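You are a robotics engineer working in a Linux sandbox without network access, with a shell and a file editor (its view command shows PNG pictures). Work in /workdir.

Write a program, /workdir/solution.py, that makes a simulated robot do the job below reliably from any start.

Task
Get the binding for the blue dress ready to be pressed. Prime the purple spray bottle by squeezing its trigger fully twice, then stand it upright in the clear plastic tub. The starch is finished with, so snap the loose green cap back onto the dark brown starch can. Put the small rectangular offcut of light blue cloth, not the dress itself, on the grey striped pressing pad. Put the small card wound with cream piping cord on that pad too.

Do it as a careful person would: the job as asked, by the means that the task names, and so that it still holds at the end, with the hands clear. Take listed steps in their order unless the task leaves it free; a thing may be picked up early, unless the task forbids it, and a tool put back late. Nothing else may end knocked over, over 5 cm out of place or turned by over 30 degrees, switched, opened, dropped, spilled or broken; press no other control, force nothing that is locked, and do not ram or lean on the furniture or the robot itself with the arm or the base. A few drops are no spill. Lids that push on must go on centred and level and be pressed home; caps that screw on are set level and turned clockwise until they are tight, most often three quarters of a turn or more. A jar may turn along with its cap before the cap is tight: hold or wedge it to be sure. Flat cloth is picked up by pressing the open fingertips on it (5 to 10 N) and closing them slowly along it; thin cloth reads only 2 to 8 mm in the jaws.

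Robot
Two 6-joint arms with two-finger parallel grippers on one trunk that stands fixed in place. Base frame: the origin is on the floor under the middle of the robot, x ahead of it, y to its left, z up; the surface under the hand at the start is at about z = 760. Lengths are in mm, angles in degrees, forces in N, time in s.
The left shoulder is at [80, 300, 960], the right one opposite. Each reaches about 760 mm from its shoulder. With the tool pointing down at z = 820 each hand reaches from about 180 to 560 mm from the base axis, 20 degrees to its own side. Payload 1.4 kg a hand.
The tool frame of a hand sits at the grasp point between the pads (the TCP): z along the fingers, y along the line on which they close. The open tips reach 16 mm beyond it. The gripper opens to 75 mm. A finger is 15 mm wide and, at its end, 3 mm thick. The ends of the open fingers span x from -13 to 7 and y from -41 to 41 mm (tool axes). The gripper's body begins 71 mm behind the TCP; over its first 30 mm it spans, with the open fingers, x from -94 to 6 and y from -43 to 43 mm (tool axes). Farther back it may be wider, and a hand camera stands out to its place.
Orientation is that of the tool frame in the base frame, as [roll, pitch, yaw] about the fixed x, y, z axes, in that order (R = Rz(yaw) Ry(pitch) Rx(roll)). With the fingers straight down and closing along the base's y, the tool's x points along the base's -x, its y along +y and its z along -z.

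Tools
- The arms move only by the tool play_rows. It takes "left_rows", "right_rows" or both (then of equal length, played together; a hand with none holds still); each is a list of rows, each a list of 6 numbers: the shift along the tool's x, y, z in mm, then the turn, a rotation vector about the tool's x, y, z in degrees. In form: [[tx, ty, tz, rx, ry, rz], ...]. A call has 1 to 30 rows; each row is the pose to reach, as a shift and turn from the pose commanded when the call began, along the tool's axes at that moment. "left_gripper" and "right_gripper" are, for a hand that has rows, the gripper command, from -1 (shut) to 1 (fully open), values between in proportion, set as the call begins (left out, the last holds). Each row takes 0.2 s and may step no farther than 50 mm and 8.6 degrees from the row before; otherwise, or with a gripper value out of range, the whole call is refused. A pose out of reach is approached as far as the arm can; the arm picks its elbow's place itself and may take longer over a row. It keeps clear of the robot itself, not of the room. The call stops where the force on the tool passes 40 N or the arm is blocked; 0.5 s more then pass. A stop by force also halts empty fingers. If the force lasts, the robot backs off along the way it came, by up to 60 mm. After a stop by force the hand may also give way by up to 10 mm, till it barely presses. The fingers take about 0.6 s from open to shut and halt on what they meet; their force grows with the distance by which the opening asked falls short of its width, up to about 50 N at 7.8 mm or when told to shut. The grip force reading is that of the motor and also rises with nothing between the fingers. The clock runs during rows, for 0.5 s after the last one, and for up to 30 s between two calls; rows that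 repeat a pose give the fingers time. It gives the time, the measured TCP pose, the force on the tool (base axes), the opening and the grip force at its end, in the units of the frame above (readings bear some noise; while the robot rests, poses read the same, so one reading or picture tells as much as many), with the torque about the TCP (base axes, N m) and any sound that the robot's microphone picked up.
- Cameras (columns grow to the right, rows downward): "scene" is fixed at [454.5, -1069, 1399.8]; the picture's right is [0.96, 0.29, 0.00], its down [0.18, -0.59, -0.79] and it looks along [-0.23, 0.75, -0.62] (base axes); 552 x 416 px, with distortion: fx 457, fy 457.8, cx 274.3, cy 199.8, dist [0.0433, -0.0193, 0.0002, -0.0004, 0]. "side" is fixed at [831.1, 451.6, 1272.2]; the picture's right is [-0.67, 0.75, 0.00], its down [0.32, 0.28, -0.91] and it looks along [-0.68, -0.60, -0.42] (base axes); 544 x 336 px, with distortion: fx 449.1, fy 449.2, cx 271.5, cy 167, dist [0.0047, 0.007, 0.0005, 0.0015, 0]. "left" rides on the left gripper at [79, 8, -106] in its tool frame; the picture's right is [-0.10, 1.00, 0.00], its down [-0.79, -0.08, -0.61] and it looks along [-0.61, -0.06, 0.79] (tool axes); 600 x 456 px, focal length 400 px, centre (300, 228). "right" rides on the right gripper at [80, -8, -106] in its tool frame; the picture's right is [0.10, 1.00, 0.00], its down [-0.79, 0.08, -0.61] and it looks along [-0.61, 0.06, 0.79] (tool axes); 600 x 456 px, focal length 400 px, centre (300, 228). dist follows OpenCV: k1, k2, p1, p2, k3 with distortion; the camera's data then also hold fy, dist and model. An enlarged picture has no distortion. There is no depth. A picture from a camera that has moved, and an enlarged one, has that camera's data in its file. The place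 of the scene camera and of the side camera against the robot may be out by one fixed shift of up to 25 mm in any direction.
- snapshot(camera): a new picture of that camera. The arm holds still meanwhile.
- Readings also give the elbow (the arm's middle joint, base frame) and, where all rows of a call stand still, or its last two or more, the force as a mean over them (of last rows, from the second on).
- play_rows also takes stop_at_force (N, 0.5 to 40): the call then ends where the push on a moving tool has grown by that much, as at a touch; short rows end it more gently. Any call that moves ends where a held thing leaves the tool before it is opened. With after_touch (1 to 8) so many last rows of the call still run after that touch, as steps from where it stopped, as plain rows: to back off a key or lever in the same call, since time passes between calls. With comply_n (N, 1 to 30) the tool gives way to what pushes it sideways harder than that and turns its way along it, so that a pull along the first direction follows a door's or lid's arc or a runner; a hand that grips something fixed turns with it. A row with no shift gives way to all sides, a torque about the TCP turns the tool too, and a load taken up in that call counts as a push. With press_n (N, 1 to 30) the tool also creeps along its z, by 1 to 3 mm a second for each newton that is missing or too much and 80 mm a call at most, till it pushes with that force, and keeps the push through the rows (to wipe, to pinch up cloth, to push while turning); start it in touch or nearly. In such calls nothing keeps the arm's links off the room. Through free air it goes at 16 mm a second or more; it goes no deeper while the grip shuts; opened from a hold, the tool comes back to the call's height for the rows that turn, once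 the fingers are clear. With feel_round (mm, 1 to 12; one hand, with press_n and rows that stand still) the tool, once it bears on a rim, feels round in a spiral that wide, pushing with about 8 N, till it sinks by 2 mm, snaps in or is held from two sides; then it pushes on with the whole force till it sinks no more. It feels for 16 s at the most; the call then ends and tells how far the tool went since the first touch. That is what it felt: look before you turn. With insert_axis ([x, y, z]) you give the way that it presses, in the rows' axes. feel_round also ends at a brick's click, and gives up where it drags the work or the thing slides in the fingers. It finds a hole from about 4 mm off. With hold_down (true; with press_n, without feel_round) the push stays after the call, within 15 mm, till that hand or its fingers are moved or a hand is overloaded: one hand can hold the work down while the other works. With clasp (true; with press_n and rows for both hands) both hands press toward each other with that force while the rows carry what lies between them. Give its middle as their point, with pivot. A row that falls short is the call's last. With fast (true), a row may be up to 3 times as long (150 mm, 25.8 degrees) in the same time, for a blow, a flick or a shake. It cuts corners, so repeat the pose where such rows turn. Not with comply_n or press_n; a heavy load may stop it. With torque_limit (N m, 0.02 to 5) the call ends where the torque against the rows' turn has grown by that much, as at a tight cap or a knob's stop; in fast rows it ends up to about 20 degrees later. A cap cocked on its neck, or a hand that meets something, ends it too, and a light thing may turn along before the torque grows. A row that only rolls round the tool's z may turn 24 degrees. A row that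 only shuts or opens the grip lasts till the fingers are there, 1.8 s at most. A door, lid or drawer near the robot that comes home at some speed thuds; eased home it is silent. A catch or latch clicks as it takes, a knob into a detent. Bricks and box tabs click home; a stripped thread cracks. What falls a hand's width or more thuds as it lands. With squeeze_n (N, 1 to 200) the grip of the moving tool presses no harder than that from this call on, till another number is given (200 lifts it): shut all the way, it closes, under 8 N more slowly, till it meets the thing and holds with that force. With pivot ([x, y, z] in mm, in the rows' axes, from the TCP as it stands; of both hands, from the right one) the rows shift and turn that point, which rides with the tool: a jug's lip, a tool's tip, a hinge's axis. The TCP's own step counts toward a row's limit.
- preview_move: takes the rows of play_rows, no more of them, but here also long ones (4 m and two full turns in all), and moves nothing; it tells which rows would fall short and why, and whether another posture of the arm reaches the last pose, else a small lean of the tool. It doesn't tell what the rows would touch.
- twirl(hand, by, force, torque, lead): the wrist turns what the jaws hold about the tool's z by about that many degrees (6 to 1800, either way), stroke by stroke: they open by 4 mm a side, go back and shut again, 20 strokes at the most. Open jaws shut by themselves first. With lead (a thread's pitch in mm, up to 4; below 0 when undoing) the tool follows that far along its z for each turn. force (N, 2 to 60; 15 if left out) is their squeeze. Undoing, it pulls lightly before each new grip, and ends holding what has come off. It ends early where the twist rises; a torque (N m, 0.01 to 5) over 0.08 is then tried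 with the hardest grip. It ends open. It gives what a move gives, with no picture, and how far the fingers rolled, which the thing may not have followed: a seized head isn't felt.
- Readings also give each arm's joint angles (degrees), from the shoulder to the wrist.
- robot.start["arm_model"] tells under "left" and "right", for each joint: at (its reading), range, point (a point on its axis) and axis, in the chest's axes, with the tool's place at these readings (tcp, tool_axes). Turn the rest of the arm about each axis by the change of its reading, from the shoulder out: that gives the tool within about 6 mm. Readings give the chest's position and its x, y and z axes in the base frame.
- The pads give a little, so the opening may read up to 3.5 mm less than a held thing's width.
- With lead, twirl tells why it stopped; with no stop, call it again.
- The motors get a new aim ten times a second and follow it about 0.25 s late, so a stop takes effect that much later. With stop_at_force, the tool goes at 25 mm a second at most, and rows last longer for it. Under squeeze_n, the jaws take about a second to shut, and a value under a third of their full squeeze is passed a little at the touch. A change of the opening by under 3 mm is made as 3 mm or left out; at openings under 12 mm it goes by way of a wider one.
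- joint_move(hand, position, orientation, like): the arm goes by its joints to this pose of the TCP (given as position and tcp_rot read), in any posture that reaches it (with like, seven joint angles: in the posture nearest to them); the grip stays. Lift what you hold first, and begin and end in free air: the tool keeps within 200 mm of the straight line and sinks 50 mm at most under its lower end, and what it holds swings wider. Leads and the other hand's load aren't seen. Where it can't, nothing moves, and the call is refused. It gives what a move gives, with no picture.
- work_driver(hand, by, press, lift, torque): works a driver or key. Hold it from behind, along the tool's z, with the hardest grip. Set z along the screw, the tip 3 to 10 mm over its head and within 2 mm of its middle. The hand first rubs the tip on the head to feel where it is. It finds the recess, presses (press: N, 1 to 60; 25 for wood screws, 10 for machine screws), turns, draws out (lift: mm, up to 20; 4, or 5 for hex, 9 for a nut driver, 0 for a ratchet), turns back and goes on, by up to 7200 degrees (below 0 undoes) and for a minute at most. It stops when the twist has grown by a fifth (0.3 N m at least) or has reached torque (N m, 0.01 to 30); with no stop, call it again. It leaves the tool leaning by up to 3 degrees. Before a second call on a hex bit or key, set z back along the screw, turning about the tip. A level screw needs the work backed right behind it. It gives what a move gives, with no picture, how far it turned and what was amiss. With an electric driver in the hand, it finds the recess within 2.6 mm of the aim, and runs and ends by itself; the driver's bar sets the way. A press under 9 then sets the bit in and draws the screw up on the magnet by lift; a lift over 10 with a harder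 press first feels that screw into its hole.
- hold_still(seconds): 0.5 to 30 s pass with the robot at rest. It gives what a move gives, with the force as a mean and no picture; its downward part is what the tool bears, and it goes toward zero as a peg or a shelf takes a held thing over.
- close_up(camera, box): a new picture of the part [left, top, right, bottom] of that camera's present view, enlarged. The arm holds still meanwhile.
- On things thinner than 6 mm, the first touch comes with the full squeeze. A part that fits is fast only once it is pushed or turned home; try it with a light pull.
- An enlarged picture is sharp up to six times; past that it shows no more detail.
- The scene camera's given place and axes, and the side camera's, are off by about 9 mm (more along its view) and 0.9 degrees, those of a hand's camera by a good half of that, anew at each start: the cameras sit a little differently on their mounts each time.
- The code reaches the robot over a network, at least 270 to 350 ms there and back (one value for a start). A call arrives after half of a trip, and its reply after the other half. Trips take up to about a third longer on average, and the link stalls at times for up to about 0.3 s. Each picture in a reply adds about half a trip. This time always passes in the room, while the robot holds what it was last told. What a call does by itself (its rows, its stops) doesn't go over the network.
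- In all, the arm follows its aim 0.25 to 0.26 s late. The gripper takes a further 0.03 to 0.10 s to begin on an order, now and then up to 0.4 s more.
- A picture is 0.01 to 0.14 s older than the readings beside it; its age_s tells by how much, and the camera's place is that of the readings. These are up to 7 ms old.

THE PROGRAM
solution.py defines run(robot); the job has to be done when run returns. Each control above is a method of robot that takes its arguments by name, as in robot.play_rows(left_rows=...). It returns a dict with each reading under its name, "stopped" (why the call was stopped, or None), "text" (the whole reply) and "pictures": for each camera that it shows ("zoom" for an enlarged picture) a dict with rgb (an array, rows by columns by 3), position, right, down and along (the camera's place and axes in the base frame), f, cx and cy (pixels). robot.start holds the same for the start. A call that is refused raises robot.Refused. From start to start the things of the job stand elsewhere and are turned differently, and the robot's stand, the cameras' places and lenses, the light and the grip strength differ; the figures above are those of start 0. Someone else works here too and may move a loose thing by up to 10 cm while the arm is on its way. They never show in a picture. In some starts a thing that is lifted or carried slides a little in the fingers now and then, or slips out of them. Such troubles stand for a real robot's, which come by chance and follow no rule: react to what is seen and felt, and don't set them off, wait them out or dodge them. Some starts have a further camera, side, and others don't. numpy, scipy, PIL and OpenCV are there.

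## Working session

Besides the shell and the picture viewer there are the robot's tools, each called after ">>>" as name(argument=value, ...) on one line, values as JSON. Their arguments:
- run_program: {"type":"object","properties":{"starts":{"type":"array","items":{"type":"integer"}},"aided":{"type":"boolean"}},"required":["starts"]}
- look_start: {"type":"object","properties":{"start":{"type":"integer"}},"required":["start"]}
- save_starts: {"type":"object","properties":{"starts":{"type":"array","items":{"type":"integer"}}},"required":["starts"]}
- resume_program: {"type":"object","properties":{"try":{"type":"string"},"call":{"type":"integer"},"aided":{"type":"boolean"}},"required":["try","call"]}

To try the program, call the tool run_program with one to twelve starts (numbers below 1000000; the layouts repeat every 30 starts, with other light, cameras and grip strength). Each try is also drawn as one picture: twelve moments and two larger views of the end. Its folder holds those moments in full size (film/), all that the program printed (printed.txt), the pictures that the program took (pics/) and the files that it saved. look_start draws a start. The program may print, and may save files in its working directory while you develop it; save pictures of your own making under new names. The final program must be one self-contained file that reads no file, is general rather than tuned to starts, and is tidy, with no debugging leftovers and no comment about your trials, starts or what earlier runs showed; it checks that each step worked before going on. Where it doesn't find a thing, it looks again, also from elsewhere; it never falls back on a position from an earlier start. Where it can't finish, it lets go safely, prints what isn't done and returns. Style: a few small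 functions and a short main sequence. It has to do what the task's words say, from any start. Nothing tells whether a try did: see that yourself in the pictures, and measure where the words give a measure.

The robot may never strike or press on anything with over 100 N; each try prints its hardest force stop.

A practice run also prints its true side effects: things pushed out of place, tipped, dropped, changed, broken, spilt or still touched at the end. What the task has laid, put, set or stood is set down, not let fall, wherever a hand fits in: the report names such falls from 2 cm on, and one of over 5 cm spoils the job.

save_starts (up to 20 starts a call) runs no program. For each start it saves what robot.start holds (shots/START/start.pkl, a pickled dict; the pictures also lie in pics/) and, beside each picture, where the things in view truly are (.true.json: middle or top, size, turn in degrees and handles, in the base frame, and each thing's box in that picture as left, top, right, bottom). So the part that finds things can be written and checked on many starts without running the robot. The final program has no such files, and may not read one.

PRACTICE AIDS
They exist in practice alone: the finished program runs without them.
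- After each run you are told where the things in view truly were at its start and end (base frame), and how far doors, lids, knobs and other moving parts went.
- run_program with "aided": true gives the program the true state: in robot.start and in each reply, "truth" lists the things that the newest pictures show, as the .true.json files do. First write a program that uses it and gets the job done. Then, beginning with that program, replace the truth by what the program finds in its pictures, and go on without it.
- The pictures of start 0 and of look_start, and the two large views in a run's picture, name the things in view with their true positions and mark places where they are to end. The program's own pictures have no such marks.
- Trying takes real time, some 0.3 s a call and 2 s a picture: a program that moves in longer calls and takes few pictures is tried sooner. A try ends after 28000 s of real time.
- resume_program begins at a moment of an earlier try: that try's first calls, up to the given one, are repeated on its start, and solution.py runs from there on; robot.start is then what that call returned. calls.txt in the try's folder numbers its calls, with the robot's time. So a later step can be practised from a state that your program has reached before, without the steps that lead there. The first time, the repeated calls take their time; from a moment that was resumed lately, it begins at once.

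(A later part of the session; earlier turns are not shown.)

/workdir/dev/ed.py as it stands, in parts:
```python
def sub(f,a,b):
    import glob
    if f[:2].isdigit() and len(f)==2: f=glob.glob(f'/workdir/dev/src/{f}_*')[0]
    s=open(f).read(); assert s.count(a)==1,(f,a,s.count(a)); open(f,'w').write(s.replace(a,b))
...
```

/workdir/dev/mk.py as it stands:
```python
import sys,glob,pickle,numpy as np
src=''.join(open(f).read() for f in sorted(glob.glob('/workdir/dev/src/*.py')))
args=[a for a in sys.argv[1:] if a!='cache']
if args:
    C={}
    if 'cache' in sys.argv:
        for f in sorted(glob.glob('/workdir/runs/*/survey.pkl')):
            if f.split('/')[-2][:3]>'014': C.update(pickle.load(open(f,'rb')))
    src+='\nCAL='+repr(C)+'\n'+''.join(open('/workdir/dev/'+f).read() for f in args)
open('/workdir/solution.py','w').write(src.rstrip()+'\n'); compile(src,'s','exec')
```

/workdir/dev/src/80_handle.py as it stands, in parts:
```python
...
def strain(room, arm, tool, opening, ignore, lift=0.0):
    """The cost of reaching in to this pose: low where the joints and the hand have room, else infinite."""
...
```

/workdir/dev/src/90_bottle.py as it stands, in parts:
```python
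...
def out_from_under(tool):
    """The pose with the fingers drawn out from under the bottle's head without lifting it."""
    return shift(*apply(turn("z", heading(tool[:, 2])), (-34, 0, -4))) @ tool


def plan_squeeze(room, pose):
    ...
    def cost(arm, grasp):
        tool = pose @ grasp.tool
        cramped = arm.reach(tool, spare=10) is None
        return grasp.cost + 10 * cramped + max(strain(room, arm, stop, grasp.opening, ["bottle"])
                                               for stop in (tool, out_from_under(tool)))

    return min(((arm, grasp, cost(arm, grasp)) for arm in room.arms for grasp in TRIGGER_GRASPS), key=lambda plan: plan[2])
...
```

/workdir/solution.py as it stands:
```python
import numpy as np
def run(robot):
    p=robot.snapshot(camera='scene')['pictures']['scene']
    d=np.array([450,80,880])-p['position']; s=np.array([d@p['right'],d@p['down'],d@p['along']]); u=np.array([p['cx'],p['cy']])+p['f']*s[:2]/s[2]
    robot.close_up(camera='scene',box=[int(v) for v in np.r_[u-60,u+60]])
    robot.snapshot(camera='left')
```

```bash
cd /workdir/dev; cat src/92* src/94* src/99* 
```

```text
# ---------------------------------------------------------------- the cap

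CAP_GRASPS = [Grasp(shift(z=22) @ pointing(yaw, tilt) @ shift(3), 66, 42, 25, abs(tilt - 15) / 10)
              for yaw in range(0, 360, 15) for tilt in (-10, 5, 15, 25)]


def centre_cap(room, arm, seat, aside):
    """Bring the held cap from beside the can to just over its rim, by what the hand sees. Gives its seat."""
    views = []
    for offset in (aside, aside * (0.5, 0.5, 1), 42 * UP, 14 * UP):
        arm.slide(shift(*offset) @ seat @ inverse(arm.hold), 40)
        views.append(View(room, arm))
        check_hold(room, arm, views[-1])
        views[-1].hide("cap", room.poses["cap"])
        can = glance(room, arm, "can", views)
        if can is not None:
            seat = shift(*apply(can, CAP_SEAT * UP)) @ turn("z", heading(seat[:, 0]))
    arm.settle(shift(z=12) @ seat @ inverse(arm.hold), 0.8, place(arm.hold))
    return seat


def press_cap(arm, seat):
    """Set the cap on the rim and press harder and harder; True once it snaps on."""
    arm.listen()
    arm.slide(seat @ inverse(arm.hold), 15)
    for force in (3, 6, 10, 14, 18, 22, 26):
        miss = place(arm.tool @ arm.hold) - place(seat)
        if length(miss[:2]) > 6 or not -16 < miss[2] < 8:
            break
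        arm.press(force, arm.reach(shift(z=miss[2] - 1) @ seat @ inverse(arm.hold), spare=-1))
        if "snap" in arm.listen():
            return True
    return False


def cap_can(room):
    def seats():
        return [(room.poses["can"] @ shift(z=CAP_SEAT) @ turn("z", yaw), 0) for yaw in range(0, 360, 15)]

    arm, grasp, seat = fetch(room, "cap", CAP_GRASPS, seats, 45, "can")
    away = turn("z", heading((seat @ grasp.tool)[:, 0]) + 180)
    asides = [apply(away, (by, 0, 45)) for by in (50, 35, 20, 0)]
    aside = min(asides, key=lambda offset: math.isinf(strain(room, arm, shift(*offset) @ seat @ grasp.tool, 45, [])))
    seat = hover(room, arm, "can", seat, aside)
    for _ in range(2):
        seat = centre_cap(room, arm, seat, aside)
        if press_cap(arm, seat):
            room.snapped = True
            return let_go(room, arm, grasp.opening)
        arm.press(0)
        arm.slide(shift(z=45) @ seat @ inverse(arm.hold), 40)
    raise Trouble("the cap did not snap on")


# ---------------------------------------------------------------- the offcut and the card

PINCH = 34.0
# Across the cord, not across the card's edges.
CARD_GRASPS = [Grasp(shift(along, 0, 21) @ pointing(yaw + skew, tilt) @ shift(3), FULL_OPENING,
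                     60 + abs(skew) / 5, 12, abs(tilt) / 20 + abs(along) / 9 + abs(skew) / 4)
               for yaw in (0, 180) for skew in (-12, 0, 12) for along in (-14, 0, 14) for tilt in range(-30, 51, 10)]


def pad_spots(room, margin):
    """Places on the pad that are at least that far from its edges."""
    x, y, z = OUTLINES["pad"].high - (margin, margin, 0)
    return apply(room.poses["pad"], box(np.linspace(-x, x, 7), np.linspace(-y, y, 5), [z]))


def touching(room, arm, point, yaw):
    """The easiest pose of the tool with the lowest edge of its fingertips at this point, and its cost."""
    ignore = ["pad"] if inset(room.poses["pad"], point) > 20 else []
    poses = {tilt: shift(*point) @ pointing(yaw, tilt) @ ON_TIPS for tilt in range(5, 66, 10)}
    return min(((pose, strain(room, arm, pose, PINCH, ignore) + abs(tilt - 25) / 8) for tilt, pose in poses.items()),
               key=lambda option: option[1])


def plan_pinch(room):
    """The arm and its poses for pinching the offcut at its near end, lifting it clear and trailing it onto the pad."""
    cloth, centre, lane = room.offcut, room.offcut.mean(0), near_edge(room.poses["pad"])
    along = np.linalg.svd((cloth - centre) * (1, 1, 0), full_matrices=False)[2][0]
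    along *= math.copysign(1, along @ lane[:3, 0])
    end = centre + along * (((cloth - centre) @ along).min() + 22)
    over, goal = apply(lane, [(275, 10, PAD_HEIGHT + 150), (120, 10, PAD_HEIGHT + 3)])
    options = []
    for point, swing in itertools.product(cloth[::5], range(-80, 81, 20)):
        pads = apply(shift(*point) @ turn("z", heading(along) + swing), box((-12, 12), np.linspace(-25, 25, 3), [0]))
        cost = length(point - end) / 3 + abs(swing) / 12 + 4 * (cdist(pads, cloth).min(1) - 3).clip(0).mean()
        options += [(cost, arm, point, swing) for arm in room.arms]
    least, plan = 150, None
    for cost, arm, point, swing in sorted(options, key=lambda option: option[0]):
        poses = []
        for stop, way in ((point, along), (np.r_[point[:2], over[2]], along), (over, lane[:, 0]), (goal, lane[:, 0])):
            if cost < least:
                pose, effort = touching(room, arm, stop, heading(way) + swing)
                poses, cost = [*poses, pose], cost + effort - LEAST_STRAIN
        if cost < least:
            least, plan = cost, (arm, *poses)
    if plan is None:
        raise Trouble("no hand gets at the offcut")
    return plan


def offcut_in_place(room, arm):
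    """Whether this hand sees the offcut where it was."""
    blue = evidence([View(room, arm)], room.poses, "blue", np.median(room.offcut[:, 2]) - TABLE + 2)
    away = cdist(MAP[blue != 0][:, :2], room.offcut[:, :2]).min(1)
    agree = (blue[blue != 0] > 0) == (away < 3)
    return (away < 3).sum() > 60 and agree[away < 30].mean() > 0.8


def pinch_offcut(room, arm, pinch):
    """Press the open fingertips on the offcut and close them along it."""
    room.park(room.other(arm))
    room.travel(arm, arm.reach(backed_off(pinch)))
    arm.set_grip(PINCH)
    if not offcut_in_place(room, arm):
        raise Trouble("the offcut is not where it was")
    arm.slide(shift(z=12) @ pinch, 60)
    arm.slide(shift(z=-7) @ pinch, 40)
    arm.bearing = -place(ON_TIPS)
    arm.press(8)
    arm.set_grip(0, 7)
    arm.load, arm.held_at = "offcut", arm.set_grip(0, 40)
    arm.press(0)


def lay_offcut(room):
    arm, pinch, *way = plan_pinch(room)
    pinch_offcut(room, arm, pinch)
    for pose in way:
        if not arm.slide(pose, 60) or arm.opening < 0.6:
            raise Trouble("the offcut did not stay in the fingers")
    let_go(room, arm, PINCH + 15)
    room.offcut = room.offcut + place(way[-1]) - place(pinch)


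def lay_card(room):
    def cost(point):
        free = min(length(room.offcut - point).min(), inset(room.poses["pad"], point) - 10)
        return max(0, 70 - free) / 4 + length(point - place(room.poses["card"])) / 100

    def goals():
        return [(shift(*point) @ turn("z", heading(room.poses["card"][:, 0]) + yaw), cost(point) + abs(yaw) / 60)
                for point in sorted(pad_spots(room, 70), key=cost)[:12] for yaw in range(-90, 91, 30)]

    arm, grasp, goal = fetch(room, "card", CARD_GRASPS, goals, 30, "pad")
    carry(room, arm, shift(z=16) @ goal)
    set_down(room, arm, goal, grasp.opening)


# ---------------------------------------------------------------- the job

def primed(room):
    return room.squeezes >= 2


def stowed(room):
    return ground(room.poses, place(room.poses["bottle"])) == TABLE + TUB_FLOOR


def capped(room):
    return room.snapped and room.poses["cap"][2, 3] > TABLE + CAP_SEAT - 15


def offcut_on_pad(room):
    return (inset(room.poses["pad"], room.offcut) > 0).mean() > 0.97


def card_on_pad(room):
    return inset(room.poses["pad"], place(room.poses["card"])) > 40


# Each step: what it is for, how it is done, how it is checked, and the things to look at for that.
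STEPS = [("priming the spray bottle", prime_bottle, primed, ["bottle"]),
         ("standing the spray bottle in the tub", stow_bottle, stowed, ["bottle", "tub"]),
         ("capping the starch can", cap_can, capped, ["cap"]),
         ("putting the offcut on the pad", lay_offcut, offcut_on_pad, ["offcut", "pad"]),
         ("putting the card of cord on the pad", lay_card, card_on_pad, ["card", "pad"])]


def put_back(room, arm):
    """Set the load down where it came from, or on bare table near there."""
    for goal in [arm.origin, *itertools.islice(free_places(room, arm.load, place(arm.origin), (50, 100)), 6)]:
        with contextlib.suppress(Trouble):
            if arm.load:
                carry(room, arm, shift(z=16) @ goal)
                set_down(room, arm, goal, arm.grasp.opening)


def free_hands(room):
    for arm in room.arms:
        with contextlib.suppress(Trouble, room.robot.Refused):
            if arm.load in SHAPES:
                put_back(room, arm)
            if arm.load or room.clearance(arm, arm.joints) < 15:
                let_go(room, arm, min(FULL_OPENING, arm.opening + 25) if arm.load else arm.opening)


def look_again(room, names):
    views = locate(room, names[0])
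    for name in names[1:]:
        if not spot(room, name, views):
            locate(room, name)


def achieve(room, step, done, names):
    """Try a step until the pictures show that it has worked; False if it never does."""
    for attempt in range(5):
        try:
            if attempt:
                look_again(room, names)
            if not done(room):
                step(room)
                look_again(room, names)
            if done(room):
                return True
        except (Trouble, room.robot.Refused) as trouble:
            print(f"Trouble: {trouble}.")
            free_hands(room)
    return False


def run(robot):
    room = Room(robot)
    try:
        survey(room)
        undone = [title for title, *step in STEPS if not achieve(room, *step)]
    except (Trouble, robot.Refused) as trouble:
        print(f"Trouble: {trouble}.")
        undone = [title for title, *_ in STEPS]
    for arm in room.arms:
        room.park(arm)
    print(f"Not done: {'; '.join(undone)}." if undone else "All done.")
```

```bash
cd /workdir/dev; cat pf.sh; cat lt.sh; cat lg.sh; cat ed.py; cat > e4.py <<'E'
from ed import *
sub('90','''        return grasp.cost + 10 * cramped + max(strain(room, arm, stop, grasp.opening, ["bottle"])
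                                               for stop in (tool, out_from_under(tool)))
''','''        going_in, going_out = (strain(room, arm, stop, grasp.opening, ["bottle"]) for stop in (tool, out_from_under(tool)))
        return grasp.cost + 10 * cramped + going_in + (going_out - LEAST_STRAIN) / 8
''')
E
python e4.py; time bash pf.sh prime_bottle
```

```text
export OMP_NUM_THREADS=1 OPENBLAS_NUM_THREADS=1
python fake.py "range(0,15)" "$@" > /tmp/a.txt 2>&1 & python fake.py "range(15,30)" "$@" > /tmp/b.txt 2>&1; wait; cat /tmp/a.txt /tmp/b.txt
for d in /workdir/runs/$1_start*; do echo "== ${d##*start} $(tail -1 $d/printed.txt)"; grep -E 'TROUBLE|False|stop |reach|leant|thud|Error|line [0-9]' $d/log.txt | cut -c1-130 | grep -v "tub False" | uniq -f1 | head -${2:-12}; done
r=$1; shift; for s in "$@"; do echo "== $s"; grep -vE '^\s+(File|~|\^|[a-z])|^Traceback|v13 spot.*True|joints allow' /workdir/runs/${r}_start$s/log.txt | cut -c1-150; done
def sub(f,a,b):
    import glob
    if f[:2].isdigit() and len(f)==2: f=glob.glob(f'/workdir/dev/src/{f}_*')[0]
    s=open(f).read(); assert s.count(a)==1,(f,a,s.count(a)); open(f,'w').write(s.replace(a,b))
def redef(f,name,text):
    import glob,re
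    f=glob.glob(f'/workdir/dev/src/{f}_*')[0]; s=open(f).read()
    m=re.search(r'^( *)def '+name+r'\(',s,re.M); ind=m.group(1)
    e=re.search(r'\n\n+(?= {0,%d}\S|\Z)'%len(ind),s[m.start():])
    open(f,'w').write(s[:m.start()]+text.strip('\n')+s[m.start()+e.start():])
0 botR20/g40/f40 h18 botR65/g40/f24 1s
1 botL57/g40/f31 0s
2 botR50/g40/f56 h18 botL65/g40/f18 1s
3 botL30/g40/f38 h18 botL65/g40/f18 1s
4 botL30/g40/f49 h18 botL65/g40/f23 1s
5 botR40/g40/f38 h18 botR65/g40/f13 1s
6 botR40/g40/f49 h18 botR65/g35/f14 1s
7 botL30/g40/f44 h18 botL65/g38/f23 0s
8 botL30/g40/f43 h18 botL65/g40/f22 1s
9 botL30/g40/f43 h18 botL65/g40/f20 1s
10 botL30/g40/f51 h18 botL65/g40/f20 1s
11 botR60/g40/f32 h18 botL65/g40/f18 1s
12 botL30/g40/f49 h18 botL65/g40/f23 0s
13 botL50/g40/f40 h18 botL65/g40/f13 1s
14 botL65/g40/f21 0s
15 botL57/g40/f31 0s
16 botL57/g40/f31 0s
17 botL30/g40/f49 h18 botL57/g40/f31 0s
18 botR61/g40/f49 h18 botL65/g39/f21 1s
19 botL30/g40/f43 h18 botL65/g40/f13 1s
20 botL40/g40/f37 h18 botL65/g40/f19 1s
21 botL40/g40/f41 h18 botL65/g40/f11 1s
22 botL30/g40/f48 h18 botL57/g40/f31 1s
23 botR50/g40/f40 h18 botL65/g40/f19 1s
24 botL30/g40/f45 h18 botL65/g40/f18 1s
25 botR50/g40/f43 h18 botL65/g40/f11 1s
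26 botL40/g40/f48 h18 botL65/g40/f18 1s
27 botL65/g40/f13 0s
28 botL30/g40/f49 h18 botL65/g39/f23 1s
29 botR30/g40/f41 h18 botR57/g40/f12 1s
real	0m12.861s
user	0m24.377s
sys	0m0.124s
```

```bash
cd /workdir/dev; cat fake.py; mv src src_new; cp -r src_024 src; bash pf.sh prime_bottle; rm -r src; mv src_new src
```

```text
import glob,time,sys,traceback
exec(open('/workdir/dev/lib.py').read())
np.set_printoptions(precision=0)
class Fake:
    Refused=KeyError
    def __init__(s,n): s.start=load(n); s.r=dict(s.start); s.r['stopped']=None; s.n=0
    def pose(s,h):
        p=shift(*s.r[h+'_position']); p[:3,:3]=Rotation.from_euler('xyz',s.r[h+'_tcp_rot'],degrees=True).as_matrix(); return p
    def joint_move(s,hand,position,orientation,like): s.r=dict(s.r); s.r['clock']+=1; s.r[hand+'_position']=position; s.r[hand+'_tcp_rot']=orientation; return s.r
    def play_rows(s,**k):
        h='left' if 'left_rows' in k else 'right'; s.n+=len(k[h+'_rows']); p=s.pose(h)@from_row(k[h+'_rows'][-1])
        if h+'_gripper' in k: s.r[h+'_grip_width']=max((k[h+'_gripper']+1)*37.5,W[0] if k.get('squeeze_n')!=10 else 0)
        return s.joint_move(h,place(p),Rotation.from_matrix(p[:3,:3]).as_euler('xyz',degrees=True),0)
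W=[0]; OUT=[]
def glance(room,arm,name,view=None): return room.poses[name]
def View(room,arm): return namedtuple('V','pose hide')(arm.tool@arm.mount,lambda *a:0)
def spot(room,name,views,near=None):

    return True
Arm.listen=lambda s:'click snap'
def check_hold(room,arm,look=True): room.poses[arm.load]=arm.tool@arm.hold
_rf=reach_for
def reach_for(room,name,planner):
    p=_rf(room,name,planner); W[0]=p[1].width; a=p[0]; OUT.append(f"{name[:3]}{a.name[0].upper()}{180-lean(a.tool):.0f}/g{room.clearance(a,a.joints,None,(name,'table')):.0f}/f{freedom(a.joints):.0f}"); return p
_cr=carrying_route
def carrying_route(room,arm,*a):
    p=_cr(room,arm,*a)
    if p and a[-1]>100: OUT.append(f"h{max((arm.frames(q)[-1]@arm.hold)[2,3] for q in p)-760:.0f}")
    return p
STIFFNESS=STIFFNESS*1e4
def say(*a): pass
def zoom(*a): pass
def pp(*a): pass
def offcut_in_place(room,arm): W[0]=4; OUT.append(f"clo{arm.name[0].upper()}{180-lean(arm.tool):.0f}/f{freedom(arm.joints):.0f}"); return True
def setup(n):
    room=Room(Fake(n)); T=truth(n); room.poses=true_poses(T); room.floor=TABLE; room.desk=near_edge(room.poses['pad']); c=np.array(T['blue offcut']['corners'],float)
    room.offcut=MAP[np.array([[cv2.pointPolygonTest(np.float32(c[:,:2]),tuple(p[:2]),False)>0 for p in r] for r in MAP])]; return room
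if __name__=='__main__':
  for n in eval(sys.argv[1]):
    room=setup(n); OUT.clear(); t=time.time()
    for step in sys.argv[2:]:
        try: globals()[step](room)
        except Trouble as e:
            OUT.append('!!'+str(e))
            for a in room.arms: a.load=None
    print(n,*OUT,f'{time.time()-t:.0f}s',flush=True)
0 botR57/g35/f26 0s
1 botL57/g40/f31 0s
2 botR50/g40/f56 h18 botL65/g40/f18 1s
3 botL30/g40/f38 h18 botL65/g33/f18 1s
4 botL30/g40/f49 h18 botL65/g40/f23 1s
5 botR40/g40/f38 h18 botR65/g40/f13 1s
6 botR40/g40/f49 h18 botR65/g33/f14 1s
7 botL57/g40/f9 0s
8 botL30/g40/f43 h18 botL65/g33/f22 1s
9 botL30/g40/f43 h18 botL65/g40/f20 0s
10 botL30/g40/f51 h18 botL65/g34/f20 0s
11 botR60/g40/f32 h18 botL65/g40/f18 1s
12 botL30/g40/f49 h18 botL65/g36/f23 0s
13 botL50/g40/f40 h18 botL65/g36/f13 1s
14 botL65/g40/f21 0s
15 botL65/g38/f23 0s
16 botL57/g40/f31 0s
17 botL30/g40/f49 h18 botL57/g40/f31 0s
18 botR61/g40/f49 h18 botL65/g39/f21 1s
19 botL57/g40/f30 0s
20 botL40/g40/f37 h18 botL65/g40/f19 1s
21 botL40/g40/f41 h18 botL65/g33/f11 0s
22 botL30/g40/f48 h18 botL65/g29/f23 0s
23 botR50/g40/f40 h18 botL65/g40/f19 1s
24 botL30/g40/f45 h18 botL65/g40/f18 0s
25 botR50/g40/f43 h18 botL65/g38/f11 1s
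26 botL40/g40/f48 h18 botL65/g40/f18 1s
27 botL65/g40/f13 0s
28 botL30/g40/f49 h18 botL65/g33/f23 0s
29 botR50/g40/f73 h18 botL65/g40/f23 1s
```

```bash
cd /workdir/dev; python mk.py x_dbg.py; wc ../solution.py
```

```text
 1693 10031 81386 ../solution.py
```

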